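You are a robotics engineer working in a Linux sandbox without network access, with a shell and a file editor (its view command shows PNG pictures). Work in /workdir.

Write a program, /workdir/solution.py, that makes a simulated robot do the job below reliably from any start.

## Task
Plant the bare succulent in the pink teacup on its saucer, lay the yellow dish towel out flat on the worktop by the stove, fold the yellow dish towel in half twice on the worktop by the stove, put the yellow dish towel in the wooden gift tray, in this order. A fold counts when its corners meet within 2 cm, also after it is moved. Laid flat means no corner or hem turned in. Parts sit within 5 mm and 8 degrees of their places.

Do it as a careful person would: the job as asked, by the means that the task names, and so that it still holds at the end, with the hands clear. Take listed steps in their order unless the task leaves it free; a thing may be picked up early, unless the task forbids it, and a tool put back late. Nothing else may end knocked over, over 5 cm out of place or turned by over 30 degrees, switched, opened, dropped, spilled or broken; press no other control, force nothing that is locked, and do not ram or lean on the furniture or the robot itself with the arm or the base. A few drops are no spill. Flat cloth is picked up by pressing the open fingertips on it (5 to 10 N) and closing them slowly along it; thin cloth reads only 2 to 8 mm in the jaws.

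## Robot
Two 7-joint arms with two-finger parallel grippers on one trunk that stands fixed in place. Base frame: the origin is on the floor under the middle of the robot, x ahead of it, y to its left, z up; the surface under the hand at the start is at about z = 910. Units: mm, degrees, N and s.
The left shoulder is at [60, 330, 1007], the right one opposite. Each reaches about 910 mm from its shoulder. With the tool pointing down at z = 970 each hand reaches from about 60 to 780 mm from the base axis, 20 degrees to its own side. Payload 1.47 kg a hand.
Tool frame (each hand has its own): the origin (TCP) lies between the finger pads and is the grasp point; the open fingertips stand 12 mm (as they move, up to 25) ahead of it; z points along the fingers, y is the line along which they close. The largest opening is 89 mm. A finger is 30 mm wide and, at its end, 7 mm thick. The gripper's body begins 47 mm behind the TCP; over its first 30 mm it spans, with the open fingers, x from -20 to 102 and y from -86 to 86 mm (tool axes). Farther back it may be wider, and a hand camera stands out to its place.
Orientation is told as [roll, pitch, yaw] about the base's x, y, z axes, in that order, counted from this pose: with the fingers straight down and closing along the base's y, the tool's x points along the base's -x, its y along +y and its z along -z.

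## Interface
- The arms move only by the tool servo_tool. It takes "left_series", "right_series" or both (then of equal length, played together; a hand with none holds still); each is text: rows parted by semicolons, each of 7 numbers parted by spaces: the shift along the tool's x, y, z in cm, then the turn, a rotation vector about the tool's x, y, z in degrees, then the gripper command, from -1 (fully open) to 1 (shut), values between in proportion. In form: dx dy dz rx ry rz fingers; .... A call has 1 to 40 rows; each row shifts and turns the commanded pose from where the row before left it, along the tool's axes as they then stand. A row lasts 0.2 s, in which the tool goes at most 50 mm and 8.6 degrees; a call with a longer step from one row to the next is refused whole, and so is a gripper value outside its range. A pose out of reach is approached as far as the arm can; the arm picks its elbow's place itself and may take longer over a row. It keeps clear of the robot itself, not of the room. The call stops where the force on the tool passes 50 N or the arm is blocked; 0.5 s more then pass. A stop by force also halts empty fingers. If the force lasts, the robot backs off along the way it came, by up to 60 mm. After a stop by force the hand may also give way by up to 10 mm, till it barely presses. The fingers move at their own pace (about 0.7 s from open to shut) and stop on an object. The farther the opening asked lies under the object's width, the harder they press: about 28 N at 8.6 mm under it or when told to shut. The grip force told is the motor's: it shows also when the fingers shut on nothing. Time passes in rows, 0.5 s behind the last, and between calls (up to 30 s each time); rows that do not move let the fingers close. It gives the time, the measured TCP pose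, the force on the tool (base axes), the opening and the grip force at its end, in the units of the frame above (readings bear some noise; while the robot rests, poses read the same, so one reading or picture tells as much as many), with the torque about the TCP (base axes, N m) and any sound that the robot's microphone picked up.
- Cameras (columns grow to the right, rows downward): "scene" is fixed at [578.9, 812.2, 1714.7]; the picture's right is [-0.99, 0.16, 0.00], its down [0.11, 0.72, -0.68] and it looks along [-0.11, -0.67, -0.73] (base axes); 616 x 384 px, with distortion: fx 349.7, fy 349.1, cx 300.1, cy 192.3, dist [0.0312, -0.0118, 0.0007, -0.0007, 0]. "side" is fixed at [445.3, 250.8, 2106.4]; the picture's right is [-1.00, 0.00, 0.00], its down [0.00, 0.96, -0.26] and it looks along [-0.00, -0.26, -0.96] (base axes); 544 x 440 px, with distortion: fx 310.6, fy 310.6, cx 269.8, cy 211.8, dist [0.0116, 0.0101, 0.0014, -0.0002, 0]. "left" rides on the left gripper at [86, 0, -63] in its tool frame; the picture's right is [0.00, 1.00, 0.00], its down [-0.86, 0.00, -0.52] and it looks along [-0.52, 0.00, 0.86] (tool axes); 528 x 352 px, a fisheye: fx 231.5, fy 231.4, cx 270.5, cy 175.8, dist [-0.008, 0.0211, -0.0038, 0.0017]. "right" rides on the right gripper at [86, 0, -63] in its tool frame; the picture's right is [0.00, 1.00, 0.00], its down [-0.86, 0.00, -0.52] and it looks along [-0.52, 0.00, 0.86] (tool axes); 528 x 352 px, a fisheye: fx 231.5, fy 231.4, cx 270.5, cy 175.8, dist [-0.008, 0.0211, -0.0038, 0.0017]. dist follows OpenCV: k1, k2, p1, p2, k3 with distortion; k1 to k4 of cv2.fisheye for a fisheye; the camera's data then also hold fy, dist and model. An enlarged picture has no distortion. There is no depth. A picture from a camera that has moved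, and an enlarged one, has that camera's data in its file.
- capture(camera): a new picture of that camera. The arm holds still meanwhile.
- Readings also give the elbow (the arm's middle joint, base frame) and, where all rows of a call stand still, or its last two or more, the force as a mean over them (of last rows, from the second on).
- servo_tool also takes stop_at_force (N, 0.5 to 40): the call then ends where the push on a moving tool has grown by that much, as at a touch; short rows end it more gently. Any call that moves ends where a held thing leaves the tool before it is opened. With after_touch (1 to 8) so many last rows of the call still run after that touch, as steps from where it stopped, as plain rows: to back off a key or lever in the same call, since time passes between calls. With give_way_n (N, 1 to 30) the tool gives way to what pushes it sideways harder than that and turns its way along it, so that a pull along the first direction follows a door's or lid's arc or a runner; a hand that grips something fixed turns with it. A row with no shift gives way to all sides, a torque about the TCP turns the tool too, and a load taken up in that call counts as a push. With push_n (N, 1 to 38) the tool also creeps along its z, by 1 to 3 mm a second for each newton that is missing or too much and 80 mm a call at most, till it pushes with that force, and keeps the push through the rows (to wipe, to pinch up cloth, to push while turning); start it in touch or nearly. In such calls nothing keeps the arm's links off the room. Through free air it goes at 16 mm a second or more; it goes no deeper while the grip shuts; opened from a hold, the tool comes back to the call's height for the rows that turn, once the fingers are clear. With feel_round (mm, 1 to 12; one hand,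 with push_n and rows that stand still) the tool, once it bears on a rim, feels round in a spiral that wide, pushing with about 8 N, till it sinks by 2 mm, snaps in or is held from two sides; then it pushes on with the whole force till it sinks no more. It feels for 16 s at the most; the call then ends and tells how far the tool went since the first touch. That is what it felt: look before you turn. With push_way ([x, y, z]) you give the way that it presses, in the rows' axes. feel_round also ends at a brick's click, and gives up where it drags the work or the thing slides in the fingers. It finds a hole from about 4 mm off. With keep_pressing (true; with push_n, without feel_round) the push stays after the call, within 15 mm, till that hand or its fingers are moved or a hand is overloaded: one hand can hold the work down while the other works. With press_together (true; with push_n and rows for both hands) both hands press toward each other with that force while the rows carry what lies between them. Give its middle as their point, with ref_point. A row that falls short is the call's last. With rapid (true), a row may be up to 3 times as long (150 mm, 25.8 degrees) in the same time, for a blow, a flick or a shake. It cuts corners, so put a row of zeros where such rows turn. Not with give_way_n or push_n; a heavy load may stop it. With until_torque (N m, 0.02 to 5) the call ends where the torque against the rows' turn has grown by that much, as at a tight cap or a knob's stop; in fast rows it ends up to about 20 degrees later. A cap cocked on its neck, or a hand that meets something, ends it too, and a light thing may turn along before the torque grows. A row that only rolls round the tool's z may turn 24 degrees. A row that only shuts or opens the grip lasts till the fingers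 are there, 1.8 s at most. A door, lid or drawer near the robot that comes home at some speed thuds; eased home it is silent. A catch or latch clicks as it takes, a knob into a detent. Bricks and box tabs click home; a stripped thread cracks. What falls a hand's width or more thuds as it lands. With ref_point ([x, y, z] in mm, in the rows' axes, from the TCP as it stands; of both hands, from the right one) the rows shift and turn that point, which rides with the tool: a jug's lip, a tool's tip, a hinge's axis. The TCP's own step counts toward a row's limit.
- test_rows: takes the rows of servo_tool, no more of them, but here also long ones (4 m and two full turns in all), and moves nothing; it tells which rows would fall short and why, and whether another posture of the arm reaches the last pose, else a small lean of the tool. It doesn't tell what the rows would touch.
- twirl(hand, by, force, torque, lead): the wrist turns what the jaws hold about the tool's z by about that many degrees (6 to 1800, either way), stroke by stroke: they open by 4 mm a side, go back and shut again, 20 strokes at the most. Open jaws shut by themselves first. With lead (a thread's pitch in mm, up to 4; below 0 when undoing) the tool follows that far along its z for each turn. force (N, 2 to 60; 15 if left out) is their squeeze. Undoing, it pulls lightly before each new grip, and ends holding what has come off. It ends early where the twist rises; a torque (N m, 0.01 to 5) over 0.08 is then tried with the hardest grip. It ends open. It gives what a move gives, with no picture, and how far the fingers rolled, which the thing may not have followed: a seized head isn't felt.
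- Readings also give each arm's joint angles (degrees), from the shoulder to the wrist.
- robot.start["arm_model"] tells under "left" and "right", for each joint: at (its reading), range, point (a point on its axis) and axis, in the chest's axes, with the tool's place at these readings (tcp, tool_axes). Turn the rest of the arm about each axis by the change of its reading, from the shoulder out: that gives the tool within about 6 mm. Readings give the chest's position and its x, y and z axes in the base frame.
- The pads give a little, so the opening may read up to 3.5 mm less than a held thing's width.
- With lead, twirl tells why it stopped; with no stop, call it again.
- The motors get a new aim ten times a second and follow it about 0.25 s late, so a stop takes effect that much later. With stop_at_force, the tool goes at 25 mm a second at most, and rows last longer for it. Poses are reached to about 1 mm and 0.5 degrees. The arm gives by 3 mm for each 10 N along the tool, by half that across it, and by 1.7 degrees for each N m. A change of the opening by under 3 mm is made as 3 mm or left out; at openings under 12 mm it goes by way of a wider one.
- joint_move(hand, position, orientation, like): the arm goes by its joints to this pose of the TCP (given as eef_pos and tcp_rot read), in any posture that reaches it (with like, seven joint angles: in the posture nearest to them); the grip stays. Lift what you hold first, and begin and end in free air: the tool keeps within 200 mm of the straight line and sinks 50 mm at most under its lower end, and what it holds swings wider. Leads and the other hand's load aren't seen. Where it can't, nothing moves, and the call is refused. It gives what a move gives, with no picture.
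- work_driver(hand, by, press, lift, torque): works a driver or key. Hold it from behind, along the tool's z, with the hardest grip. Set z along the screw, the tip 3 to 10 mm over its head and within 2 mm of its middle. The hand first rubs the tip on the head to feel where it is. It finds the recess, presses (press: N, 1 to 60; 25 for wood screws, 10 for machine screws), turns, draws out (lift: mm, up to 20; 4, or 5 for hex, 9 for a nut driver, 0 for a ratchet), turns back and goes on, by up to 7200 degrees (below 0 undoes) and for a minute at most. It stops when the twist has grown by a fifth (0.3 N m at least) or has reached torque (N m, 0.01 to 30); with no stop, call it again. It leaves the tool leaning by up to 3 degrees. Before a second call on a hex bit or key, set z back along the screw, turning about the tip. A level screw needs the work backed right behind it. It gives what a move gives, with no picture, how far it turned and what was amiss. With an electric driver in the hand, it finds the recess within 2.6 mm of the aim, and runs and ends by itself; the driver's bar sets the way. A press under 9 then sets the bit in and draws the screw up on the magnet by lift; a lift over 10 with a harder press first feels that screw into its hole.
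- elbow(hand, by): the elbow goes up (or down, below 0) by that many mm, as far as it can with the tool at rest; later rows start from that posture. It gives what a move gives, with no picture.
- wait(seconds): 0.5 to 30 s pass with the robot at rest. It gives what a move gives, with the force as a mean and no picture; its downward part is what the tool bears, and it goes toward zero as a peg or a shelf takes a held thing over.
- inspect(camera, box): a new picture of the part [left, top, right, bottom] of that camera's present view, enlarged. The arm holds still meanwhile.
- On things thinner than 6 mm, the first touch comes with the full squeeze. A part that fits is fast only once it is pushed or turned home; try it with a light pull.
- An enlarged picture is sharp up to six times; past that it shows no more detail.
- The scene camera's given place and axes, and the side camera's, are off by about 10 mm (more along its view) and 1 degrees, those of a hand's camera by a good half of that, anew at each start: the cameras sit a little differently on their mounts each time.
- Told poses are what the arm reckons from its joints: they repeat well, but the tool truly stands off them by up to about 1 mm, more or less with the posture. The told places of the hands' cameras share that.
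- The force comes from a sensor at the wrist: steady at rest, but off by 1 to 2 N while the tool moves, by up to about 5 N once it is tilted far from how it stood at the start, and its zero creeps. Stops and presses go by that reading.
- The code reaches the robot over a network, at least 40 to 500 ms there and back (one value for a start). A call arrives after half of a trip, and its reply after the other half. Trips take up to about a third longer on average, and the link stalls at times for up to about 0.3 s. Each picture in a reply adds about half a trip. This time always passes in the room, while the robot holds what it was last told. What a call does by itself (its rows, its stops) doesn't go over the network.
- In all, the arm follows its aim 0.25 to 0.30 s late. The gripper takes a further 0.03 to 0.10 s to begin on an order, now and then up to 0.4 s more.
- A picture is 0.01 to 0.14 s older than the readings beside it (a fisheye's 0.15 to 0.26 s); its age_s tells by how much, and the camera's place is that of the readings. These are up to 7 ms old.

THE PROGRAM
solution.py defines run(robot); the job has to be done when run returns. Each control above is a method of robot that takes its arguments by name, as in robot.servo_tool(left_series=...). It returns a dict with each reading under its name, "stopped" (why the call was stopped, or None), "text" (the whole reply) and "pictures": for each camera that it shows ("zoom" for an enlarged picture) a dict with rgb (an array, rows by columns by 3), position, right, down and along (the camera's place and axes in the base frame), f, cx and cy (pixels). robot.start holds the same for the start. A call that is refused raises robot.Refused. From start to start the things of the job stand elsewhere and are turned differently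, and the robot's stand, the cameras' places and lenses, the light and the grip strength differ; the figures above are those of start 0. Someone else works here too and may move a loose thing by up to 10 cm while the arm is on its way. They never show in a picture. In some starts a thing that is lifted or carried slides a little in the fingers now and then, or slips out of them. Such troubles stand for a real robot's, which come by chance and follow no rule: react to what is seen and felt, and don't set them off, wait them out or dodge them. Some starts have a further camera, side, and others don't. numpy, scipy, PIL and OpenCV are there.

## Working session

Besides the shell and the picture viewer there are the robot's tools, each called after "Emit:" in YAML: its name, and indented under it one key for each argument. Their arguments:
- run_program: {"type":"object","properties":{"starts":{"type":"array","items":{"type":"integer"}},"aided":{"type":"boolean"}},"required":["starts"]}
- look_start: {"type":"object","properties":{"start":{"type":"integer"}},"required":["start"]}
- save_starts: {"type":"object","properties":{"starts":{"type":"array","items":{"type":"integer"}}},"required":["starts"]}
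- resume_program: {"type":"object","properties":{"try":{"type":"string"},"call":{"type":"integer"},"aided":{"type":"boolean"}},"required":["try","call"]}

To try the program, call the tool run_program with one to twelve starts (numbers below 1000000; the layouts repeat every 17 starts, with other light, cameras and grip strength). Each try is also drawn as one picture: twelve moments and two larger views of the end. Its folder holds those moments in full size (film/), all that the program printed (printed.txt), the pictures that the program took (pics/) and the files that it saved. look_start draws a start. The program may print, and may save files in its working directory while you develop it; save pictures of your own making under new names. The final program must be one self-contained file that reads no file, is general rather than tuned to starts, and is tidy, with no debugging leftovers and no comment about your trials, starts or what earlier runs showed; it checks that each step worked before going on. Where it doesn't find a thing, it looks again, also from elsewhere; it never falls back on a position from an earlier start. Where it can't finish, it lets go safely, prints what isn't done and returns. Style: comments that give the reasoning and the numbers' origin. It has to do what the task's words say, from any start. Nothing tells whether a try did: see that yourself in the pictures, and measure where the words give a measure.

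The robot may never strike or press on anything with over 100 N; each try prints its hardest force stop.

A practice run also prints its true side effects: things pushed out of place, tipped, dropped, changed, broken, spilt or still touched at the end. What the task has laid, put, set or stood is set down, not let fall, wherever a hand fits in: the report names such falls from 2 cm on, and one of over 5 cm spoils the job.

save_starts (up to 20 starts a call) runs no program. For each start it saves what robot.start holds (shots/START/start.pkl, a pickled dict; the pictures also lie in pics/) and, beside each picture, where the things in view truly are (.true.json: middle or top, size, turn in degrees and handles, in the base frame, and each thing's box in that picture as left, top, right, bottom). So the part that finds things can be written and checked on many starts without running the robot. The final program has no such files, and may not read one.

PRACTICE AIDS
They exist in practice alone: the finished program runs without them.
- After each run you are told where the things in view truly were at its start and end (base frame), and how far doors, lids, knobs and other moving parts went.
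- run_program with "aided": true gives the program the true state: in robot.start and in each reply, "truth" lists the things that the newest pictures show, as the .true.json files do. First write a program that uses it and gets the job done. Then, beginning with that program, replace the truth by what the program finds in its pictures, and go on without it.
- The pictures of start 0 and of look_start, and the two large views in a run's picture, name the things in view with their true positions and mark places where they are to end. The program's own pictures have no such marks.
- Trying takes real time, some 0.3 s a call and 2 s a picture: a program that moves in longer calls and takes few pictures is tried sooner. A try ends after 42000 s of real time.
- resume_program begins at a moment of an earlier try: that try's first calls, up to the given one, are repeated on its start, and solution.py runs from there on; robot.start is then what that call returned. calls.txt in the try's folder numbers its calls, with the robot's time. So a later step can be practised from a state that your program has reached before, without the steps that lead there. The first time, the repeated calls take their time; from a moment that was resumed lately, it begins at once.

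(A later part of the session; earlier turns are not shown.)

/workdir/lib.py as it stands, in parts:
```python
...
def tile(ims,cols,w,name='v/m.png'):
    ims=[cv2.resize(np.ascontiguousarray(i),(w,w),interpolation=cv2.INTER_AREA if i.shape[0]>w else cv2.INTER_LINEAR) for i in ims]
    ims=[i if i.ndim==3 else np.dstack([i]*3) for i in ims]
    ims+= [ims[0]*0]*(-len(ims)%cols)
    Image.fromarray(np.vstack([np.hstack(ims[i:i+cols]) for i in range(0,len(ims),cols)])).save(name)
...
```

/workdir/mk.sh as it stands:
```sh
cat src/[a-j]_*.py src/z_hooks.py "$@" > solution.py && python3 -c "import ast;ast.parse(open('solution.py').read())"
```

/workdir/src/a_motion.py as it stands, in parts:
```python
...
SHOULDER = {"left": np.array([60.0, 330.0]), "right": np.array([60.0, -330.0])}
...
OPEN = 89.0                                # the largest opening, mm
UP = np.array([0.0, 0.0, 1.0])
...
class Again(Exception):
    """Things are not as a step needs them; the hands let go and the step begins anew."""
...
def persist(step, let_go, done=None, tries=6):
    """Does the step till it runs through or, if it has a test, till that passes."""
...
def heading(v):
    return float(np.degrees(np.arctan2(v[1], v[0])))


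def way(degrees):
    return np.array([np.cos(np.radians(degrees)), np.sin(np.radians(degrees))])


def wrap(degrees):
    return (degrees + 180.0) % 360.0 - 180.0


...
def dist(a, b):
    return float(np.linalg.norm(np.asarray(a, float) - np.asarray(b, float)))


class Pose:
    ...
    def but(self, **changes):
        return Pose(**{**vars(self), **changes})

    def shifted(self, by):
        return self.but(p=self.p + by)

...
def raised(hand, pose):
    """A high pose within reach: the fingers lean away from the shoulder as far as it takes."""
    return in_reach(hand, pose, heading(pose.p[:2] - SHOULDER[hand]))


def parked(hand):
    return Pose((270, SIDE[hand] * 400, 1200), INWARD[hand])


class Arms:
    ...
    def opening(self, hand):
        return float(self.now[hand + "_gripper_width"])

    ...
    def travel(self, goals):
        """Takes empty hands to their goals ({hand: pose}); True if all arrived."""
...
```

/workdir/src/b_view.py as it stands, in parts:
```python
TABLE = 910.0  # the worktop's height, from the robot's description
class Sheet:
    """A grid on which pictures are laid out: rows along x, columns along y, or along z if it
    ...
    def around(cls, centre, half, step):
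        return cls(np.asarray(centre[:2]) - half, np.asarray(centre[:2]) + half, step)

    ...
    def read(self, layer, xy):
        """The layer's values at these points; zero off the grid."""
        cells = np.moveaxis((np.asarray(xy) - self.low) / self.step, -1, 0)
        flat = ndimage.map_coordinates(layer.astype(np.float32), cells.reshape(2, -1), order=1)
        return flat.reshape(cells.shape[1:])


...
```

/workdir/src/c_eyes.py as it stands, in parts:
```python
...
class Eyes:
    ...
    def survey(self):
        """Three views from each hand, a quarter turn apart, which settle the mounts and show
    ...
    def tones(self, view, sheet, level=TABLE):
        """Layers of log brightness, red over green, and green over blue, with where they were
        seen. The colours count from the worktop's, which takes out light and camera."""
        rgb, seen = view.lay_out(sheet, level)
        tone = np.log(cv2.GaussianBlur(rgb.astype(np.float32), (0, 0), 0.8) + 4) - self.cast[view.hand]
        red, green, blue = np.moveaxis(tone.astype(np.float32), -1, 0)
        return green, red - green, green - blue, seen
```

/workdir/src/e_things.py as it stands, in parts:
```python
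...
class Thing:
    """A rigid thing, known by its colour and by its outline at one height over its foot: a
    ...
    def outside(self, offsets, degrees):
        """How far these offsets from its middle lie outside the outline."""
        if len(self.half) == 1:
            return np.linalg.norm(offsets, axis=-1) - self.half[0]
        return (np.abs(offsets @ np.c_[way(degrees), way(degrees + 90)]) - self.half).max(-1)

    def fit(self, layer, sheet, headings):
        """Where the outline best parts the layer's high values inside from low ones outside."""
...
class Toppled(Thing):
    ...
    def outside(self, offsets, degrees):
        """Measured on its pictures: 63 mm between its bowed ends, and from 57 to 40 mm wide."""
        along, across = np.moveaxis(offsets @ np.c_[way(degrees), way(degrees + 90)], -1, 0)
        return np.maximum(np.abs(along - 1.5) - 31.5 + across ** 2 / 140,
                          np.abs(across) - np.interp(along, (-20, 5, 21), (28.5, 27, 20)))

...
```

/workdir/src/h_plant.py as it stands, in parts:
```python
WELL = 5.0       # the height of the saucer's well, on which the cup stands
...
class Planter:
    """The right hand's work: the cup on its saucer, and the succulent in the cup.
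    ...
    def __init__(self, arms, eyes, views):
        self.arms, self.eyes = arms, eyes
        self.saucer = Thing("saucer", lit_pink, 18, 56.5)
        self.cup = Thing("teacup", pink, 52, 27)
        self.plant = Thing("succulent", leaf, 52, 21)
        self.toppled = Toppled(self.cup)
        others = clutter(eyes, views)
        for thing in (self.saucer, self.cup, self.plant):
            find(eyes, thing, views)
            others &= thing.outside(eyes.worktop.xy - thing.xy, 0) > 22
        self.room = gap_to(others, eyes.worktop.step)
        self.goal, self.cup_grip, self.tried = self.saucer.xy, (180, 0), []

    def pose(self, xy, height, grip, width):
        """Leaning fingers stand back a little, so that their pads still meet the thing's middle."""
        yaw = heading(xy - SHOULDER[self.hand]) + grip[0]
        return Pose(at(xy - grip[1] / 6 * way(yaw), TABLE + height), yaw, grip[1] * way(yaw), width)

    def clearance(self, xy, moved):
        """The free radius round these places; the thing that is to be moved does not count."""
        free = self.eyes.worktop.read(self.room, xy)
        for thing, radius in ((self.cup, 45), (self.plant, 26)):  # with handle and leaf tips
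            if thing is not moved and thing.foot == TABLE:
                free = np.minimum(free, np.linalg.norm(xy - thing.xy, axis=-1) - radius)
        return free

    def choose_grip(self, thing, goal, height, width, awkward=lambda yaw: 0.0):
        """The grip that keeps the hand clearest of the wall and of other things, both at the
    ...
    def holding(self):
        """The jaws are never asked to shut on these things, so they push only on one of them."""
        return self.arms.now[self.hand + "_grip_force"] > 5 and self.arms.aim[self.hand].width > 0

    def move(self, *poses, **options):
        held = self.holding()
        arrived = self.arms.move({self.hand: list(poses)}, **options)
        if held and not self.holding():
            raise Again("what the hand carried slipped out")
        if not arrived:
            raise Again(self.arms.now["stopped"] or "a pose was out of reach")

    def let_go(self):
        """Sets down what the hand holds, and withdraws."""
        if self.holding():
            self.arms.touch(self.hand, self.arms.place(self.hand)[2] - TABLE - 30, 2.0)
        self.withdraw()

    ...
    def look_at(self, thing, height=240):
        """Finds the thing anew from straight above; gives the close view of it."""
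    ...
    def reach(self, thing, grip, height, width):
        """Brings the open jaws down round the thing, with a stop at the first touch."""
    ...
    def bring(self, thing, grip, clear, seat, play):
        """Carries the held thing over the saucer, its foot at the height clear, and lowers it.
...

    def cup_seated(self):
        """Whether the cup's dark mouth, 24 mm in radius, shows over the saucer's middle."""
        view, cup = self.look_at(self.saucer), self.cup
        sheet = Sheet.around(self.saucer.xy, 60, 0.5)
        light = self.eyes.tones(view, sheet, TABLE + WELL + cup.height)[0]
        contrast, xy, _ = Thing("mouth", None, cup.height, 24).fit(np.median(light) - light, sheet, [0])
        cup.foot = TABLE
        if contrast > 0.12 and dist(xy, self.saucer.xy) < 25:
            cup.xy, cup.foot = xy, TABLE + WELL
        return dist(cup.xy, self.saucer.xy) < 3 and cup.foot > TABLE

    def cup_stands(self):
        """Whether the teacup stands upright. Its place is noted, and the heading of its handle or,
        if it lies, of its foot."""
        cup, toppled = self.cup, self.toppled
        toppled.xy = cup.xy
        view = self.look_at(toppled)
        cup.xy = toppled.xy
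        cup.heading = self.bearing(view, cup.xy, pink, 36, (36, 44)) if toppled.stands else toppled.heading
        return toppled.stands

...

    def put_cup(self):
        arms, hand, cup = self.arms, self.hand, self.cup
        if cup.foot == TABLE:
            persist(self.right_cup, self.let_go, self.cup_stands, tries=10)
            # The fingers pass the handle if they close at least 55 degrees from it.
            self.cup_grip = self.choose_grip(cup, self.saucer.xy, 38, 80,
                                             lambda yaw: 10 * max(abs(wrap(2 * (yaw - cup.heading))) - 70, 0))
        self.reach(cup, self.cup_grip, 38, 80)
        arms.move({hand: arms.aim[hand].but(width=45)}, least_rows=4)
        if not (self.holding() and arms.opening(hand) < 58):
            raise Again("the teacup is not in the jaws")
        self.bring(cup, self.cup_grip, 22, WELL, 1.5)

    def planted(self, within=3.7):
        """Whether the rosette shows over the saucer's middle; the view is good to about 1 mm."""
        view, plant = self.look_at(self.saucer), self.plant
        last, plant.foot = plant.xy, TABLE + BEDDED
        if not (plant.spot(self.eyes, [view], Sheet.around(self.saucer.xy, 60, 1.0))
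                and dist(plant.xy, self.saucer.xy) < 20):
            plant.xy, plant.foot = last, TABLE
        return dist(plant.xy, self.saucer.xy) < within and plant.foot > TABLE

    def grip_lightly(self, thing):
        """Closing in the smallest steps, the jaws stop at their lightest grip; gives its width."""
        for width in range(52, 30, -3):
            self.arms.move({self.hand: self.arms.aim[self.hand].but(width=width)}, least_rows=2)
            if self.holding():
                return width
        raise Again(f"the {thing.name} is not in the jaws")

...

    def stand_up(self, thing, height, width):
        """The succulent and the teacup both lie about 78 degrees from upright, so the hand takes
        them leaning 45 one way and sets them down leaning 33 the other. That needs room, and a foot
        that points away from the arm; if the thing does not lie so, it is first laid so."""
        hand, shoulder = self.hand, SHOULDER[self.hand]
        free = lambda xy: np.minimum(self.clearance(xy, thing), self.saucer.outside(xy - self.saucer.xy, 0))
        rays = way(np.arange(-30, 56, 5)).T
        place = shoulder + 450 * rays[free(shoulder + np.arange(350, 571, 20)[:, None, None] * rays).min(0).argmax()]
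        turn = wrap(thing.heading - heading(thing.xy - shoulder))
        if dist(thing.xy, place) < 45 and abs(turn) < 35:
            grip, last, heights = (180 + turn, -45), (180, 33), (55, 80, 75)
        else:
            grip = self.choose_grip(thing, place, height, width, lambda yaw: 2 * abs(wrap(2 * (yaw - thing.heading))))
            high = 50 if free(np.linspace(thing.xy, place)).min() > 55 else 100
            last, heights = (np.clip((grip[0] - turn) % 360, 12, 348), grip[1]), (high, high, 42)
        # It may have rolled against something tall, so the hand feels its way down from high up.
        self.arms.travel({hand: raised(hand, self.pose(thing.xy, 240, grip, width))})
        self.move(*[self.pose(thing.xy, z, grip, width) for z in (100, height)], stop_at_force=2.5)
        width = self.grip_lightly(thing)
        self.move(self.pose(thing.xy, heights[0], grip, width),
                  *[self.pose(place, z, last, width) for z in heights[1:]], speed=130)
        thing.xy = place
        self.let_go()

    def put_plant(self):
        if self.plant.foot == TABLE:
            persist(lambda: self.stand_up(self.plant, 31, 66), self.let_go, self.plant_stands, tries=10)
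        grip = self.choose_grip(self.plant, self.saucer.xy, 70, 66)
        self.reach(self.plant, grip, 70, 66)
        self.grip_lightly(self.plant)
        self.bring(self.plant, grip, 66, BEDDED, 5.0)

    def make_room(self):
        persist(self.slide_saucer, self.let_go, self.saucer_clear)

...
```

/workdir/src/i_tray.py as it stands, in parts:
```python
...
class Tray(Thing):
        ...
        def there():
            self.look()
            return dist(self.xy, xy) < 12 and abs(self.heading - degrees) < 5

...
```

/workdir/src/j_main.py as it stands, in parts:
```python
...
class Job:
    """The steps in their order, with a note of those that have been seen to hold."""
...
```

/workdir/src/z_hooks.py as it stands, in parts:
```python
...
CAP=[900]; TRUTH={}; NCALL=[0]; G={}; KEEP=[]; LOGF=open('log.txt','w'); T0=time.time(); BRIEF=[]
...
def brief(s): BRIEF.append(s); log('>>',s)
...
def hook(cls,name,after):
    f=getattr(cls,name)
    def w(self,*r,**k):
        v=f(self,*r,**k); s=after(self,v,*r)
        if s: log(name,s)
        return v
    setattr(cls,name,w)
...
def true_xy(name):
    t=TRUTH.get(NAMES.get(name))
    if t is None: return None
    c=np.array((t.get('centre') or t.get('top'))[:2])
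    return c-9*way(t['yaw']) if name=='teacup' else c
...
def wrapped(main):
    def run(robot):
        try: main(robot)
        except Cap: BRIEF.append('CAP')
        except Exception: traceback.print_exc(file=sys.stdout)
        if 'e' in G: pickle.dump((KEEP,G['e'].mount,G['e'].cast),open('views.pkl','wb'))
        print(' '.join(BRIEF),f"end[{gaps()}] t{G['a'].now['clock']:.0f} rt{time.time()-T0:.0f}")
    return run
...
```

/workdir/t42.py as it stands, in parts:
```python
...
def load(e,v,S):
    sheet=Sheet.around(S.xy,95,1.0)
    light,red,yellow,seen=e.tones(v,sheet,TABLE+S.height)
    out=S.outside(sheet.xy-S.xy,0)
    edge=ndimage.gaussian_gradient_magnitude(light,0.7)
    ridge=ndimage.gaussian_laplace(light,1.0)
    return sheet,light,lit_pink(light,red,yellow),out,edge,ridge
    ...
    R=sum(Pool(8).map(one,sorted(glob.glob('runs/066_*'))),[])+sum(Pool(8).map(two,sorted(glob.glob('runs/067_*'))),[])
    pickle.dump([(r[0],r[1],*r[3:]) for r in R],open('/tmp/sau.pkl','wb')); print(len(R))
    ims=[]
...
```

View /workdir/v/m.png

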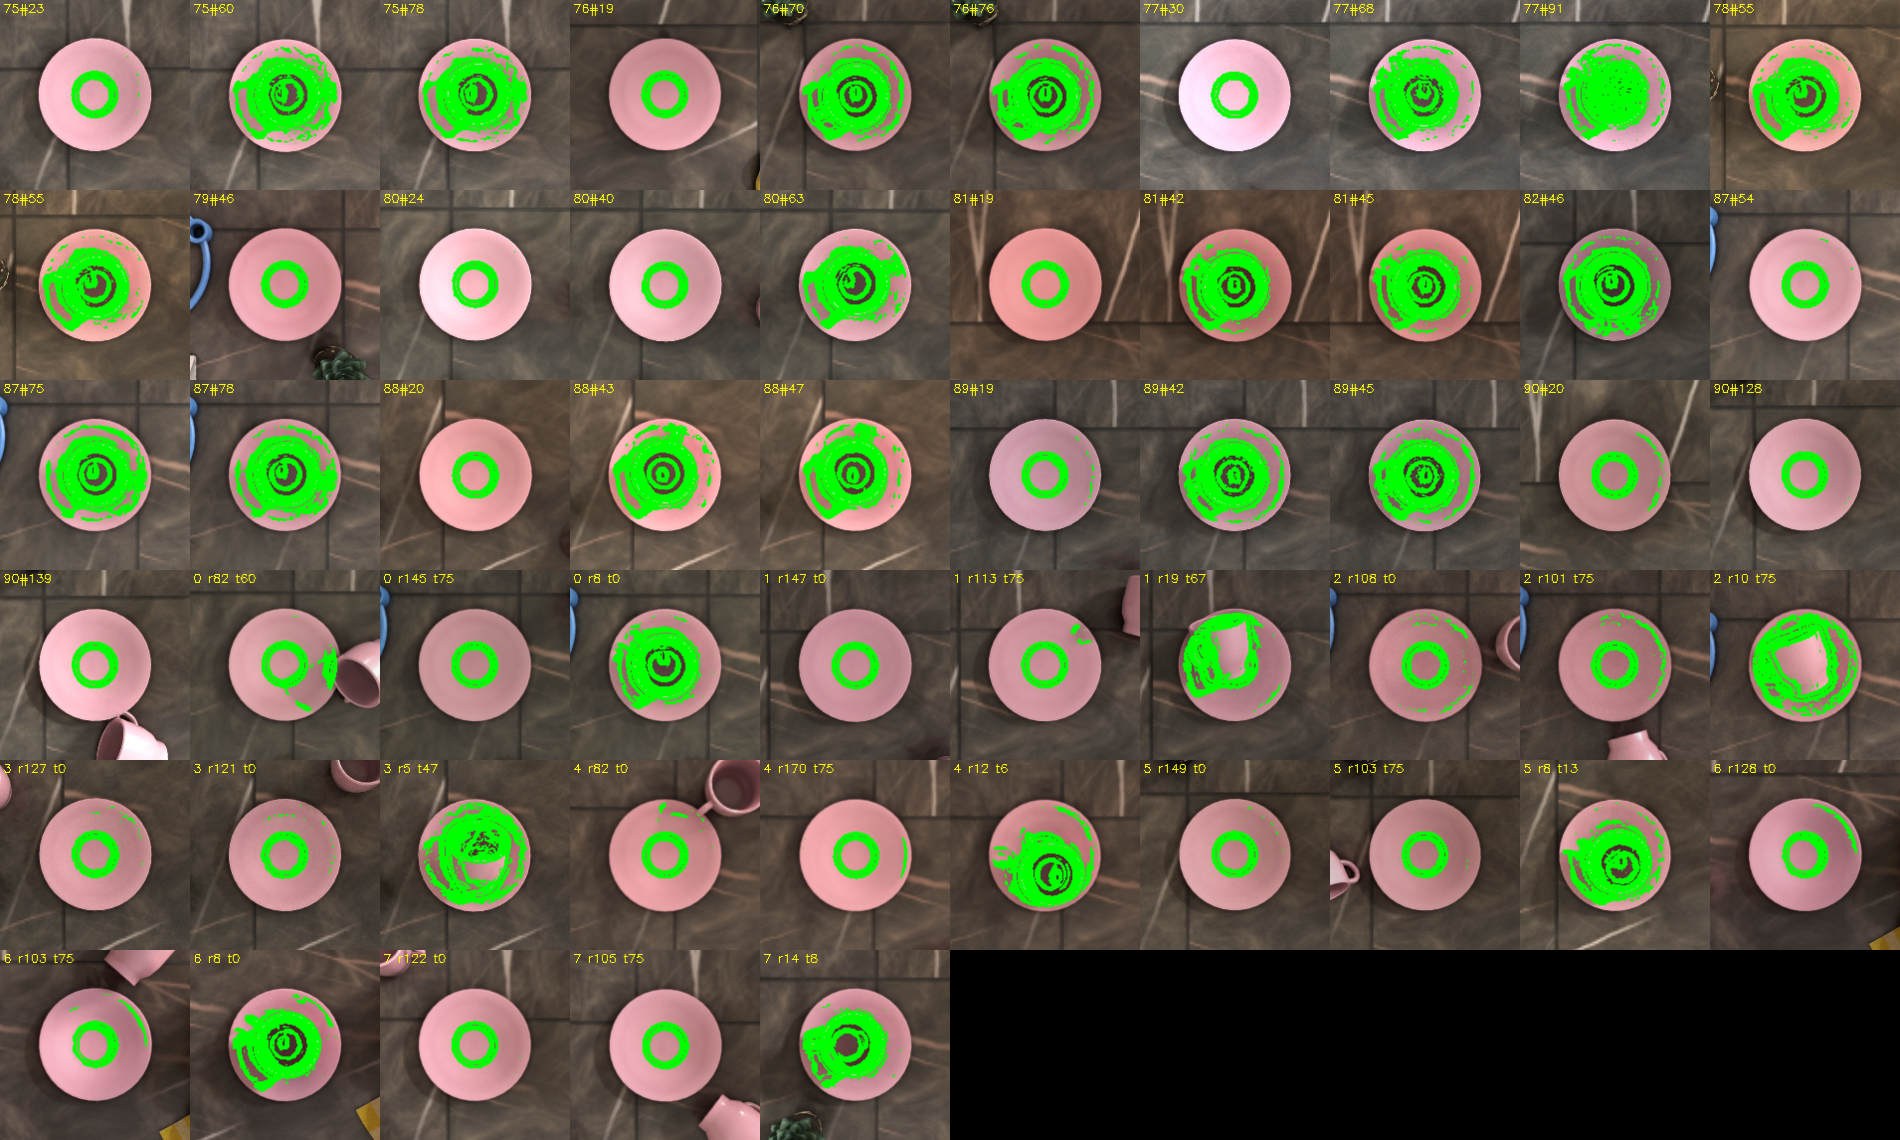

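```bash
cd /workdir && cat > t43.py <<'E'
from lib import *
R=pickle.load(open('/tmp/sau.pkl','rb')); ims=[]; A=[]
for tag,rgb,light,pk,out,edge,ridge in R:
    m=(edge>0.055)&(out<-4)
    A.append((int((m&(out>-30)).sum()),tag))
    if A[-1][0]<40 or ('#' in tag and tag[:2] not in('75','81','77')): continue
    im=cv2.resize(rgb,None,fx=2,fy=2); M=cv2.resize(m.astype(np.uint8),None,fx=2,fy=2)>0
    im[M]=im[M]//2+np.array([0,120,0],np.uint8)
    r=cv2.minAreaRect(np.argwhere(M)[:,::-1].astype(np.float32)); cv2.polylines(im,[cv2.boxPoints(r).astype(int)],True,(255,255,0),1)
    cv2.putText(im,tag+f' {r[1][0]/2:.0f}x{r[1][1]/2:.0f}',(3,22),0,.7,(255,255,0),2); ims.append(im)
print(sorted(A)); tile(ims,5,300)
E
python3 t43.py
```

```text
[(0, '0 r145 t75'), (0, '1 r113 t75'), (0, '1 r147 t0'), (0, '2 r101 t75'), (0, '2 r108 t0'), (0, '3 r121 t0'), (0, '3 r127 t0'), (0, '4 r170 t75'), (0, '4 r82 t0'), (0, '5 r103 t75'), (0, '5 r149 t0'), (0, '6 r103 t75'), (0, '6 r128 t0'), (0, '7 r105 t75'), (0, '7 r122 t0'), (0, '75#23'), (0, '76#19'), (0, '77#30'), (0, '79#46'), (0, '80#24'), (0, '80#40'), (0, '81#19'), (0, '87#54'), (0, '88#20'), (0, '89#19'), (0, '90#128'), (0, '90#139'), (0, '90#20'), (220, '0 r82 t60'), (1105, '1 r19 t67'), (1209, '77#91'), (1243, '4 r12 t6'), (1253, '78#55'), (1253, '78#55'), (1253, '87#78'), (1270, '80#63'), (1279, '87#75'), (1282, '0 r8 t0'), (1285, '5 r8 t13'), (1291, '3 r5 t47'), (1292, '75#78'), (1298, '89#45'), (1318, '75#60'), (1329, '88#47'), (1345, '88#43'), (1349, '89#42'), (1374, '81#45'), (1396, '81#42'), (1400, '82#46'), (1421, '76#76'), (1423, '77#68'), (1429, '76#70'), (1431, '2 r10 t75'), (1466, '7 r14 t8'), (1548, '6 r8 t0')]
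```

View /workdir/v/m.png

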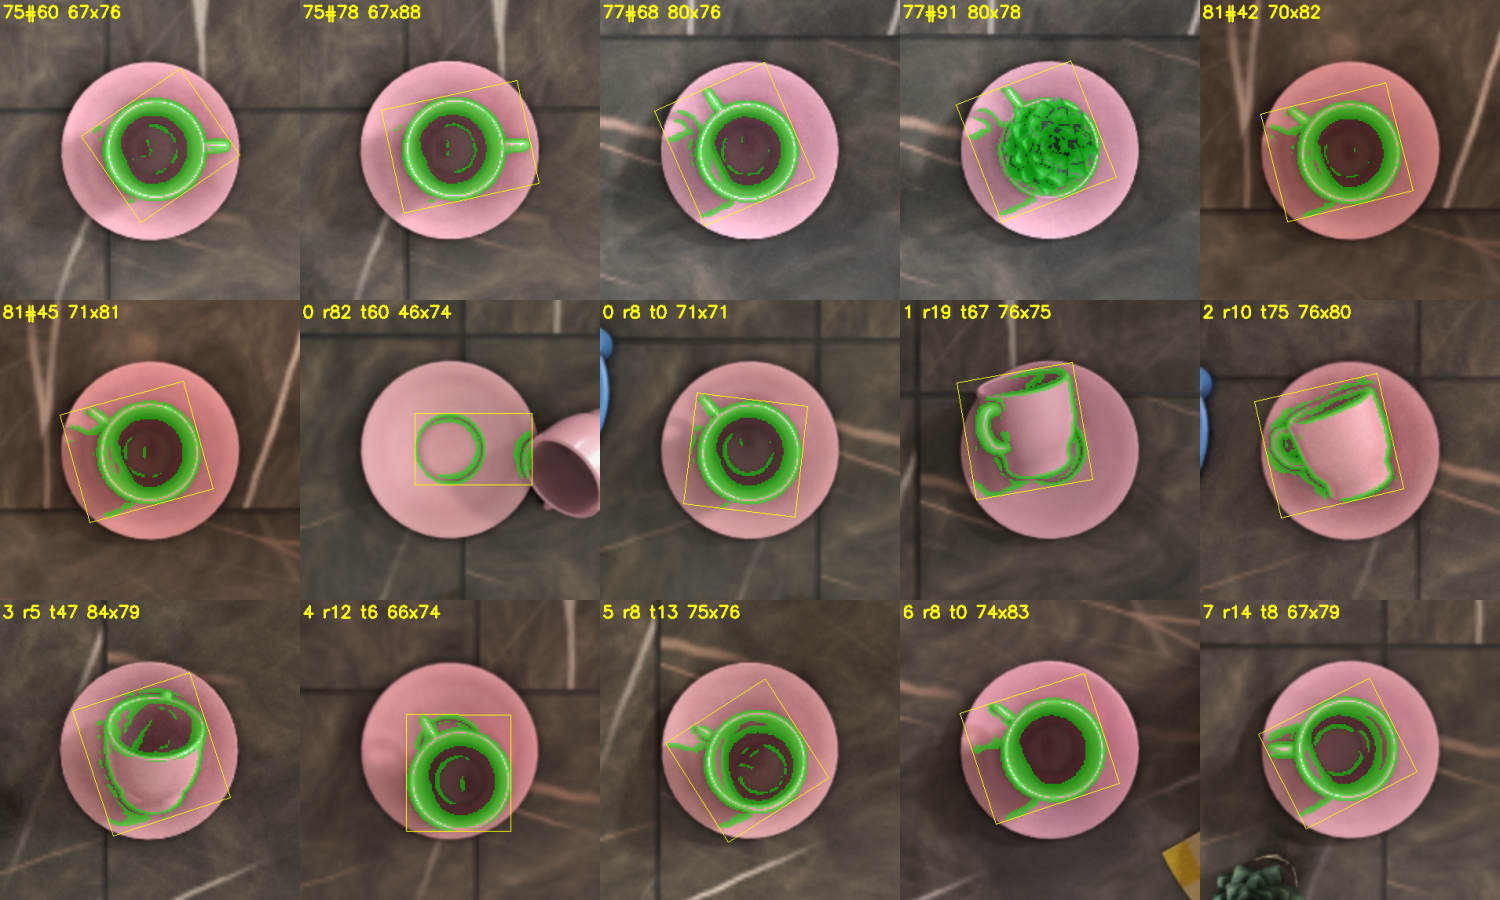

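```bash
cd /workdir && python3 - <<'E'
p='src/h_plant.py'; s=open(p).read()
a=s.index('    def cup_seated(self):'); b=s.index('    def cup_stands(self):')
s=s[:a]+'''    def cup_seated(self):
        """Whether the cup has been lowered into the well, and its dark mouth, 24 mm in radius, shows
        over the saucer's middle. One that fell there may lean on the well's edge and look the same."""
        view, cup, saucer = self.look_at(self.saucer), self.cup, self.saucer
        sheet = Sheet.around(saucer.xy, 60, 1.0)
        # Outside its well the saucer is smooth; a cup on it gives over 1000 mm2 of sharp edges there.
        sharp = ndimage.gaussian_gradient_magnitude(self.eyes.tones(view, sheet, TABLE + saucer.height)[0], 0.7) > 0.055
        out = saucer.outside(sheet.xy - saucer.xy, 0)
        cup.foot = TABLE
        if np.sum(sharp & (-30 < out) & (out < -4)) < 400:
            return False
        cup.xy, cup.foot = sheet.xy[sharp & (out < -4)].mean(0), TABLE + WELL
        sheet = Sheet.around(saucer.xy, 60, 0.5)
        light = self.eyes.tones(view, sheet, cup.foot + cup.height)[0]
        contrast, xy, _ = Thing("mouth", None, cup.height, 24).fit(np.median(light) - light, sheet, [0])
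        return self.lowered and contrast > 0.12 and dist(xy, saucer.xy) < 3

'''+s[b:]
a=s.index('    def put_cup(self):'); b=s.index('    def planted(')
s=s[:a]+'''    def put_cup(self):
        arms, hand, cup = self.arms, self.hand, self.cup
        self.lowered = False
        if cup.foot > TABLE:  # however it rests on the saucer, on the worktop it stands or lies plainly
            place = self.free_place(cup)
            grip = self.choose_grip(cup, place, 44, OPEN)
            self.shift(cup, OPEN, grip, 44, place, grip, (100, 100, 50))
        persist(self.right_cup, self.let_go, self.cup_stands, tries=10)
        # The fingers pass the handle if they close at least 55 degrees from it.
        grip = self.choose_grip(cup, self.saucer.xy, 38, 80,
                                lambda yaw: 10 * max(abs(wrap(2 * (yaw - cup.heading))) - 70, 0))
        self.reach(cup, grip, 38, 80)
        arms.move({hand: arms.aim[hand].but(width=45)}, least_rows=4)
        if not (self.holding() and arms.opening(hand) < 58):
            raise Again("the teacup is not in the jaws")
        self.bring(cup, grip, 22, WELL, 1.5)
        self.lowered = True

'''+s[b:]
a=s.index('    def stand_up(self'); b=s.index('    def put_plant(')
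s=s[:a]+'''    def free(self, xy, moved):
        return np.minimum(self.clearance(xy, moved), self.saucer.outside(xy - self.saucer.xy, 0))

    def free_place(self, thing):
        """A place well within reach that has room for the leaning hand before and behind it."""
        shoulder, rays = SHOULDER[self.hand], way(np.arange(-30, 56, 5)).T
        room = self.free(shoulder + np.arange(350, 571, 20)[:, None, None] * rays, thing).min(0)
        return shoulder + 450 * rays[room.argmax()]

    def shift(self, thing, width, grip, height, place, last, heights):
        """Takes a thing that has fallen and sets it down at the place with the last grip. It may
        have rolled against something tall, so the hand feels its way down from high up."""
        self.arms.travel({self.hand: raised(self.hand, self.pose(thing.xy, 240, grip, width))})
        self.move(*[self.pose(thing.xy, z, grip, width) for z in (100, height)], stop_at_force=2.5)
        width = self.grip_lightly(thing)
        self.move(self.pose(thing.xy, heights[0], grip, width),
                  *[self.pose(place, z, last, width) for z in heights[1:]], speed=130)
        thing.xy, thing.foot = place, TABLE
        self.let_go()

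    def stand_up(self, thing, height, width):
        """The succulent and the teacup both lie about 78 degrees from upright, so the hand takes
        them leaning 45 one way and sets them down leaning 33 the other. That needs room, and a foot
        that points away from the arm; if the thing does not lie so, it is first laid so."""
        place = self.free_place(thing)
        turn = wrap(thing.heading - heading(thing.xy - SHOULDER[self.hand]))
        if dist(thing.xy, place) < 45 and abs(turn) < 35:
            grip, last, heights = (180 + turn, -45), (180, 33), (55, 80, 75)
        else:
            grip = self.choose_grip(thing, place, height, width, lambda yaw: 2 * abs(wrap(2 * (yaw - thing.heading))))
            high = 50 if self.free(np.linspace(thing.xy, place), thing).min() > 55 else 100
            last, heights = (np.clip((grip[0] - turn) % 360, 12, 348), grip[1]), (high, high, 42)
        self.shift(thing, width, grip, height, place, last, heights)

'''+s[b:]
s=s.replace("        self.goal, self.cup_grip, self.tried = self.saucer.xy, (180, 0), []\n",
"""        self.goal = self.saucer.xy  # where the saucer is to stand
        self.tried = []             # the places and yaws of the grips so far
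        self.lowered = False        # whether the hand has set the cup on the saucer
""")
open(p,'w').write(s)
E
cat > src/e41.py <<'E'

def main(robot):
    job=Job(robot); a=job.arms; CAP[0]=800
    views=job.eyes.survey(); a.travel({'left':parked('left')})
    P=Planter(a,job.eyes,views); P.make_room()
    rng=np.random.default_rng(int(abs(robot.start['left_eef_pos'][0]*10+robot.start['right_eef_pos'][1]*100)))
    real=P.bring
    for k,r in enumerate((rng.choice([0,12]),rng.choice([20,30]),rng.choice([40,50]))):
        def drop(thing,grip,*rest):
            held=a.aim['right']; 
            xy=P.saucer.xy+r*way(rng.uniform(0,360))
            tilt=rng.choice([-45,-45,0]) if grip[1]>-12 else 28
            g=(grip[0],tilt)
            P.move(P.pose(thing.xy,100,grip,held.width),P.pose(xy,100,grip,held.width),speed=130)
            a.move({'right':[raised('right',P.pose(xy,h,g,held.width)) for h in (100,88)]})
            a.move({'right':a.aim['right'].but(width=89)},least_rows=4); a.move({'right':a.aim['right'].shifted(60*UP)})
            thing.xy=xy; thing.foot=TABLE
        P.bring=drop
        persist(P.put_cup,P.let_go,tries=4); P.bring=real; P.lowered=False
        v=P.look_at(P.saucer); t=TRUTH['pink teacup']; s=TRUTH['small pink saucer']
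        KEEP.append((f'drop{k}','right',v.picture,P.saucer.xy-100,(201,201),1.0,dict(TRUTH),False,TABLE+18))
        brief(f"|DROP r{r}->{dist(t['centre'][:2],s['centre'][:2]):.0f} tilt{t['tilt']} z{t['centre'][2]-910:.0f}")
        try: persist(P.put_cup,P.let_go,P.cup_seated,tries=4)
        except Failed as f: brief('FAILED '+str(f)); return
        brief(f"seated{dist(true_xy('teacup'),true_xy('saucer')):.1f}/{TRUTH['pink teacup']['tilt']}")
hook(Planter,'shift',lambda s,v,*r:brief('shift'))
run=wrapped(main)
E
sh mk.sh src/e41.py
```

```text
(no output)
```

Emit:
run_program:
  starts: [1,2,3,8,9,10,11,12]
  aided: true

```text
start 1: the program ran to its end; ended at 368 s after 195 calls; force stops 0; side effects: none; picture: runs/068_start1/film.png
truly, at the start (base frame, mm): small pink saucer middle [522.0, -450.0, 919.0], turned 119.0 degrees; pink teacup middle [690.0, -453.0, 936.0], turned -128.0 degrees; bare succulent middle [730.0, -616.0, 945.0], turned 131.0 degrees; yellow dish towel middle [606.0, -141.0, 936.0], its own corners [[568.0, 1.0, 926.0], [646.0, -67.0, 914.0], [600.0, -250.0, 912.0], [579.0, -76.0, 953.0]], 19% lying open; worktop by the stove top [510.0, -200.0, 910.0], turned -90.0 degrees; tray top [636.0, 195.0, 917.0], turned -94.0 degrees; green trellis dome middle [308.0, -750.0, 948.0], turned -90.0 degrees; sweet pea seedling middle [257.0, -870.0, 951.0], turned -90.0 degrees; sweet pea seedling middle [257.0, -942.0, 951.0], turned -90.0 degrees; old red saucepan middle [402.0, -875.0, 962.0], turned -90.0 degrees; sweet pea seedling middle [257.0, -1014.0, 951.0], turned -90.0 degrees; blue trellis hoop middle [526.0, -750.0, 918.0], turned -90.0 degrees
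truly, at the end (base frame, mm): small pink saucer middle [519.0, -456.0, 919.0], turned 118.0 degrees; pink teacup middle [514.0, -449.0, 941.0], turned 114.0 degrees; bare succulent middle [730.0, -616.0, 945.0], turned 131.0 degrees; yellow dish towel middle [606.0, -141.0, 936.0], its own corners [[568.0, 1.0, 926.0], [646.0, -67.0, 914.0], [600.0, -250.0, 912.0], [579.0, -76.0, 953.0]], 19% lying open; worktop by the stove top [510.0, -200.0, 910.0], turned -90.0 degrees; tray top [636.0, 195.0, 917.0], turned -94.0 degrees; blue trellis hoop middle [526.0, -750.0, 918.0], turned -90.0 degrees; green trellis dome middle [308.0, -750.0, 948.0], turned -90.0 degrees; cooker oven dial middle [180.0, 547.0, 833.0], turned to 0.0 degrees (shut 0.0, open 260.0)
truly, parts that move: cooker oven dial turns from 0 (shut) to 260 (open) degrees: 0 at the start, 0 to 0 on the way, 0 at the end
Trying again: the teacup is not in the jaws
|DROP r0->8 tilt2 z35 shift seated2.6/0 shift |DROP r20->10 tilt0 z31 shift AGAIN(persist:the teacup is not in the jaws) seated2.1/0 shift |DROP r50->3 tilt82 z40 shift shift standup shift standup shift standup seated1.8/0 end[82/104/78] t368 rt346

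start 2: the program ran to its end; ended at 392 s after 184 calls; force stops 0; side effects: none; picture: runs/068_start2/film.png
truly, at the start (base frame, mm): small pink saucer middle [418.0, -210.0, 919.0], turned -13.0 degrees; pink teacup middle [634.0, -30.0, 936.0], turned 103.0 degrees; bare succulent middle [731.0, -265.0, 945.0], turned 56.0 degrees; yellow dish towel middle [704.0, 117.0, 937.0], its own corners [[592.0, 218.0, 916.0], [687.0, 194.0, 911.0], [765.0, 19.0, 911.0], [649.0, 173.0, 952.0]], 19% lying open; worktop by the stove top [510.0, 100.0, 910.0], turned -90.0 degrees; tray top [492.0, 491.0, 917.0], turned -96.0 degrees; green trellis dome middle [308.0, -450.0, 948.0], turned -90.0 degrees; sweet pea seedling middle [257.0, -570.0, 951.0], turned -90.0 degrees; sweet pea seedling middle [257.0, -642.0, 951.0], turned -90.0 degrees; old red saucepan middle [402.0, -575.0, 962.0], turned -90.0 degrees; sweet pea seedling middle [257.0, -714.0, 951.0], turned -90.0 degrees; beaded cane middle [462.0, -795.0, 1060.0], turned -90.0 degrees; blue trellis hoop middle [526.0, -450.0, 918.0], turned -90.0 degrees; yellow ball finial middle [252.0, -782.0, 929.0], turned -90.0 degrees; beaded cane middle [462.0, -845.0, 1060.0], turned -90.0 degrees
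truly, at the end (base frame, mm): small pink saucer middle [551.0, -289.0, 919.0], turned -31.0 degrees; pink teacup middle [557.0, -292.0, 941.0], turned -26.0 degrees; bare succulent middle [731.0, -265.0, 945.0], turned 56.0 degrees; yellow dish towel middle [704.0, 117.0, 937.0], its own corners [[592.0, 218.0, 916.0], [687.0, 194.0, 911.0], [765.0, 19.0, 911.0], [649.0, 173.0, 952.0]], 19% lying open; worktop by the stove top [510.0, 100.0, 910.0], turned -90.0 degrees; tray top [492.0, 491.0, 917.0], turned -96.0 degrees; blue trellis hoop middle [526.0, -450.0, 918.0], turned -90.0 degrees; green trellis dome middle [308.0, -450.0, 948.0], turned -90.0 degrees; wooden gift tray middle [492.0, 491.0, 930.0], turned -96.0 degrees; old red saucepan middle [402.0, -575.0, 962.0], turned -90.0 degrees; sweet pea seedling middle [257.0, -570.0, 951.0], turned -90.0 degrees; trellis leaflet middle [716.0, -610.0, 1043.0], turned -90.0 degrees
Trying again: the teacup is not where it was
Trying again: the teacup is not where it was
Trying again: the teacup is not where it was
slide |DROP r0->8 tilt14 z33 shift seated1.2/0 shift AGAIN(reach:the teacup is not where it was) |DROP r30->26 tilt2 z35 shift seated1.3/0 shift |DROP r50->84 tilt0 z26 AGAIN(reach:the teacup is not where it was) AGAIN(reach:the teacup is not where it was) seated2.3/0 end[81/98/59] t390 rt356

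start 3: the program ran to its end; ended at 317 s after 172 calls; force stops 0; side effects: none; picture: runs/068_start3/film.png
truly, at the start (base frame, mm): small pink saucer middle [609.0, -307.0, 919.0], turned -119.0 degrees; pink teacup middle [682.0, -174.0, 936.0], turned 177.0 degrees; bare succulent middle [657.0, -434.0, 945.0], turned 106.0 degrees; yellow dish towel middle [588.0, -21.0, 935.0], its own corners [[465.0, 30.0, 925.0], [568.0, 74.0, 912.0], [693.0, -127.0, 911.0], [529.0, 4.0, 932.0]], 20% lying open; worktop by the stove top [510.0, 0.0, 910.0], turned -90.0 degrees; tray top [496.0, 391.0, 917.0], turned -96.0 degrees; green trellis dome middle [308.0, -550.0, 948.0], turned -90.0 degrees; blue trellis hoop middle [526.0, -550.0, 918.0], turned -90.0 degrees; wooden gift tray middle [496.0, 391.0, 930.0], turned -96.0 degrees
truly, at the end (base frame, mm): small pink saucer middle [617.0, -313.0, 919.0], turned -121.0 degrees; pink teacup middle [619.0, -322.0, 941.0], turned -66.0 degrees; bare succulent middle [657.0, -434.0, 945.0], turned 106.0 degrees; yellow dish towel middle [588.0, -21.0, 935.0], its own corners [[465.0, 30.0, 925.0], [568.0, 74.0, 912.0], [693.0, -127.0, 911.0], [529.0, 4.0, 932.0]], 20% lying open; worktop by the stove top [510.0, 0.0, 910.0], turned -90.0 degrees; tray top [496.0, 391.0, 917.0], turned -96.0 degrees; blue trellis hoop middle [526.0, -550.0, 918.0], turned -90.0 degrees; wooden gift tray middle [496.0, 391.0, 930.0], turned -96.0 degrees; green trellis dome middle [308.0, -550.0, 948.0], turned -90.0 degrees; trellis leaflet middle [716.0, -710.0, 1043.0], turned -90.0 degrees
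|DROP r12->6 tilt7 z32 shift seated1.6/0 shift |DROP r20->15 tilt68 z28 shift shift standup shift standup seated1.7/0 shift |DROP r40->14 tilt1 z35 shift seated1.8/0 end[69/112/82] t316 rt300

start 8: the program ran to its end; ended at 376 s after 181 calls; force stops 0; side effects: none; picture: runs/068_start8/film.png
truly, at the start (base frame, mm): small pink saucer middle [561.0, -138.0, 919.0], turned -61.0 degrees; pink teacup middle [727.0, -345.0, 936.0], turned -78.0 degrees; bare succulent middle [475.0, -354.0, 945.0], turned -77.0 degrees; yellow dish towel middle [707.0, 34.0, 934.0], its own corners [[575.0, 76.0, 917.0], [676.0, 116.0, 926.0], [815.0, -34.0, 911.0], [635.0, 67.0, 951.0]], 22% lying open; worktop by the stove top [510.0, 0.0, 910.0], turned -90.0 degrees; tray top [564.0, 311.0, 917.0], turned -96.0 degrees
truly, at the end (base frame, mm): small pink saucer middle [570.0, -293.0, 919.0], turned -73.0 degrees; pink teacup middle [559.0, -293.0, 941.0], turned 178.0 degrees; bare succulent middle [475.0, -354.0, 945.0], turned -77.0 degrees; yellow dish towel middle [707.0, 34.0, 934.0], its own corners [[575.0, 76.0, 917.0], [676.0, 116.0, 926.0], [815.0, -34.0, 911.0], [635.0, 67.0, 951.0]], 22% lying open; worktop by the stove top [510.0, 0.0, 910.0], turned -90.0 degrees; tray top [564.0, 311.0, 917.0], turned -96.0 degrees; blue trellis hoop middle [526.0, -550.0, 918.0], turned -90.0 degrees; green trellis dome middle [308.0, -550.0, 948.0], turned -90.0 degrees; wooden gift tray middle [564.0, 311.0, 930.0], turned -96.0 degrees
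slide |DROP r0->15 tilt67 z28 shift shift standup shift standup seated0.9/0 shift |DROP r30->10 tilt5 z34 shift seated0.4/0 shift |DROP r40->8 tilt0 z31 shift seated2.0/0 end[69/109/68] t376 rt354

start 9: the program ran to its end; ended at 395 s after 213 calls; force stops 0; side effects: none; picture: runs/068_start9/film.png
truly, at the start (base frame, mm): small pink saucer middle [497.0, -260.0, 919.0], turned -95.0 degrees; pink teacup middle [699.0, -249.0, 936.0], turned -146.0 degrees; bare succulent middle [692.0, -499.0, 945.0], turned 149.0 degrees; yellow dish towel middle [605.0, -54.0, 935.0], its own corners [[531.0, 64.0, 937.0], [625.0, 32.0, 911.0], [653.0, -172.0, 911.0], [575.0, 33.0, 944.0]], 22% lying open; worktop by the stove top [510.0, -50.0, 910.0], turned -90.0 degrees; tray top [499.0, 310.0, 917.0], turned -84.0 degrees; green trellis dome middle [308.0, -600.0, 948.0], turned -90.0 degrees; sweet pea seedling middle [257.0, -720.0, 951.0], turned -90.0 degrees; sweet pea seedling middle [257.0, -792.0, 951.0], turned -90.0 degrees; old red saucepan middle [402.0, -725.0, 962.0], turned -90.0 degrees; sweet pea seedling middle [257.0, -864.0, 951.0], turned -90.0 degrees; beaded cane middle [462.0, -945.0, 1060.0], turned -90.0 degrees; blue trellis hoop middle [526.0, -600.0, 918.0], turned -90.0 degrees; yellow ball finial middle [252.0, -932.0, 929.0], turned -90.0 degrees; beaded cane middle [462.0, -995.0, 1060.0], turned -90.0 degrees
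truly, at the end (base frame, mm): small pink saucer middle [568.0, -288.0, 919.0], turned -100.0 degrees; pink teacup middle [563.0, -297.0, 941.0], turned -126.0 degrees; bare succulent middle [692.0, -499.0, 945.0], turned 149.0 degrees; yellow dish towel middle [605.0, -54.0, 935.0], its own corners [[531.0, 64.0, 937.0], [625.0, 32.0, 911.0], [653.0, -172.0, 911.0], [575.0, 33.0, 944.0]], 22% lying open; worktop by the stove top [510.0, -50.0, 910.0], turned -90.0 degrees; tray top [499.0, 310.0, 917.0], turned -84.0 degrees; blue trellis hoop middle [526.0, -600.0, 918.0], turned -90.0 degrees; wooden gift tray middle [499.0, 310.0, 930.0], turned -84.0 degrees; green trellis dome middle [308.0, -600.0, 948.0], turned -90.0 degrees
slide |DROP r0->13 tilt8 z35 shift seated1.3/0 shift |DROP r20->11 tilt72 z27 shift shift standup shift standup seated1.8/0 shift |DROP r50->19 tilt67 z28 shift slide shift standup shift standup seated1.7/0 end[54/102/59] t395 rt378

start 10: the program ran to its end; ended at 454 s after 217 calls; force stops 0; side effects: none; picture: runs/068_start10/film.png
truly, at the start (base frame, mm): small pink saucer middle [373.0, -348.0, 919.0], turned -127.0 degrees; pink teacup middle [644.0, -234.0, 936.0], turned -96.0 degrees; bare succulent middle [549.0, -412.0, 945.0], turned -107.0 degrees; yellow dish towel middle [610.0, -88.0, 935.0], its own corners [[514.0, 22.0, 914.0], [599.0, -12.0, 911.0], [706.0, -175.0, 911.0], [541.0, -45.0, 950.0]], 19% lying open; worktop by the stove top [510.0, -50.0, 910.0], turned -90.0 degrees; tray top [618.0, 326.0, 917.0], turned -78.0 degrees; wooden gift tray middle [618.0, 326.0, 930.0], turned -78.0 degrees
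truly, at the end (base frame, mm): small pink saucer middle [559.0, -306.0, 919.0], turned -121.0 degrees; pink teacup middle [554.0, -301.0, 941.0], turned 133.0 degrees; bare succulent middle [581.0, -413.0, 945.0], turned -83.0 degrees; yellow dish towel middle [610.0, -88.0, 935.0], its own corners [[514.0, 22.0, 914.0], [599.0, -12.0, 911.0], [706.0, -175.0, 911.0], [541.0, -45.0, 950.0]], 19% lying open; worktop by the stove top [510.0, -50.0, 910.0], turned -90.0 degrees; tray top [618.0, 326.0, 917.0], turned -78.0 degrees; blue trellis hoop middle [526.0, -600.0, 918.0], turned -90.0 degrees; green trellis dome middle [308.0, -600.0, 948.0], turned -90.0 degrees
Trying again: the open jaws did not get down round the teacup
Trying again: the open jaws did not get down round the teacup
slide |DROP r12->7 tilt74 z38 shift shift standup shift standup seated1.5/0 shift |DROP r20->20 tilt4 z35 shift AGAIN(put_cup:the open jaws did not get down round the teac) AGAIN(put_cup:the open jaws did not get down round the teac) seated0.1/0 shift |DROP r40->18 tilt53 z30 shift shift standup seated1.9/0 end[80/91/77] t453 rt413

start 11: the program ran to its end; ended at 153 s after 83 calls; force stops 0; side effects: none; picture: runs/068_start11/film.png
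truly, at the start (base frame, mm): small pink saucer middle [480.0, -69.0, 919.0], turned 14.0 degrees; pink teacup middle [714.0, -118.0, 936.0], turned -39.0 degrees; bare succulent middle [625.0, -257.0, 945.0], turned -15.0 degrees; yellow dish towel middle [609.0, 65.0, 934.0], its own corners [[550.0, 209.0, 920.0], [635.0, 139.0, 911.0], [649.0, -49.0, 911.0], [567.0, 116.0, 917.0]], 20% lying open; worktop by the stove top [510.0, 100.0, 910.0], turned -90.0 degrees; tray top [567.0, 504.0, 917.0], turned -117.0 degrees; beaded cane middle [462.0, -795.0, 1060.0], turned -90.0 degrees; old red saucepan middle [402.0, -575.0, 962.0], turned -90.0 degrees; beaded cane middle [462.0, -845.0, 1060.0], turned -90.0 degrees; beaded cane middle [462.0, -895.0, 1060.0], turned -90.0 degrees; trellis leaflet middle [716.0, -610.0, 1043.0], turned -90.0 degrees; sweet pea seedling middle [257.0, -642.0, 951.0], turned -90.0 degrees; blue trellis hoop middle [526.0, -450.0, 918.0], turned -90.0 degrees; sweet pea seedling middle [257.0, -570.0, 951.0], turned -90.0 degrees; sweet pea seedling middle [257.0, -714.0, 951.0], turned -90.0 degrees; cane rack middle [462.0, -870.0, 930.0], turned -90.0 degrees
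truly, at the end (base frame, mm): small pink saucer middle [549.0, -309.0, 919.0], turned -21.0 degrees; pink teacup middle [458.0, -209.0, 936.0], turned -61.0 degrees; bare succulent middle [626.0, -280.0, 945.0], turned 31.0 degrees; yellow dish towel middle [609.0, 65.0, 934.0], its own corners [[550.0, 209.0, 920.0], [635.0, 139.0, 911.0], [649.0, -49.0, 911.0], [567.0, 116.0, 917.0]], 20% lying open; worktop by the stove top [510.0, 100.0, 910.0], turned -90.0 degrees; tray top [567.0, 504.0, 917.0], turned -117.0 degrees; blue trellis hoop middle [526.0, -450.0, 918.0], turned -90.0 degrees; green trellis dome middle [308.0, -450.0, 948.0], turned -90.0 degrees; old red saucepan middle [402.0, -575.0, 962.0], turned -90.0 degrees; sweet pea seedling middle [257.0, -570.0, 951.0], turned -90.0 degrees; trellis leaflet middle [716.0, -610.0, 1043.0], turned -90.0 degrees; wooden gift tray middle [567.0, 504.0, 930.0], turned -117.0 degrees; sweet pea seedling middle [257.0, -642.0, 951.0], turned -90.0 degrees
Trying again: what the hand carried slipped out
Trying again: what the hand carried slipped out
Trying again: what the hand carried slipped out
Trying again: the open jaws did not get down round the teacup
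slide |DROP r0->17 tilt67 z28 AGAIN(shift:what the hand carried slipped out) AGAIN(shift:what the hand carried slipped out) AGAIN(shift:what the hand carried slipped out) AGAIN(put_cup:the open jaws did not get down round the teac) FAILED the open jaws did not get down round the teacup end[94/110/72] t153 rt144

start 12: the program ran to its end; ended at 378 s after 195 calls; force stops 0; side effects: none; picture: runs/068_start12/film.png
truly, at the start (base frame, mm): small pink saucer middle [567.0, -317.0, 919.0], turned -161.0 degrees; pink teacup middle [581.0, -180.0, 936.0], turned 122.0 degrees; bare succulent middle [705.0, -343.0, 945.0], turned -154.0 degrees; yellow dish towel middle [564.0, -43.0, 930.0], its own corners [[512.0, 102.0, 913.0], [591.0, 41.0, 911.0], [551.0, -136.0, 911.0], [444.0, -108.0, 912.0]], 25% lying open; worktop by the stove top [510.0, 0.0, 910.0], turned -90.0 degrees; tray top [577.0, 433.0, 917.0], turned -92.0 degrees; green trellis dome middle [308.0, -550.0, 948.0], turned -90.0 degrees; sweet pea seedling middle [257.0, -670.0, 951.0], turned -90.0 degrees; old red saucepan middle [402.0, -675.0, 962.0], turned -90.0 degrees; sweet pea seedling middle [257.0, -742.0, 951.0], turned -90.0 degrees; sweet pea seedling middle [257.0, -814.0, 951.0], turned -90.0 degrees; beaded cane middle [462.0, -895.0, 1060.0], turned -90.0 degrees; blue trellis hoop middle [526.0, -550.0, 918.0], turned -90.0 degrees; beaded cane middle [462.0, -945.0, 1060.0], turned -90.0 degrees; yellow ball finial middle [252.0, -882.0, 929.0], turned -90.0 degrees; beaded cane middle [462.0, -995.0, 1060.0], turned -90.0 degrees
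truly, at the end (base frame, mm): small pink saucer middle [571.0, -299.0, 919.0], turned -161.0 degrees; pink teacup middle [566.0, -306.0, 941.0], turned -128.0 degrees; bare succulent middle [705.0, -343.0, 945.0], turned -154.0 degrees; yellow dish towel middle [564.0, -45.0, 928.0], its own corners [[512.0, 101.0, 913.0], [591.0, 41.0, 911.0], [552.0, -138.0, 911.0], [439.0, -111.0, 912.0]], 28% lying open; worktop by the stove top [510.0, 0.0, 910.0], turned -90.0 degrees; tray top [577.0, 433.0, 917.0], turned -92.0 degrees; blue trellis hoop middle [526.0, -550.0, 918.0], turned -90.0 degrees; green trellis dome middle [308.0, -550.0, 948.0], turned -90.0 degrees; wooden gift tray middle [577.0, 433.0, 930.0], turned -92.0 degrees
Trying again: stopped in row 5 (right hand): the force on the tool changed by as much as was asked; the commanded pose now lies on the row's line, as far along as the tool got
|DROP r12->8 tilt7 z33 shift seated1.3/0 shift |DROP r20->26 tilt5 z36 shift seated0.5/0 shift |DROP r50->35 tilt53 z46 AGAIN(shift:stopped in row 5 (right hand): the force on t) shift slide shift standup shift standup seated0.5/0 end[99/116] t378 rt357
```

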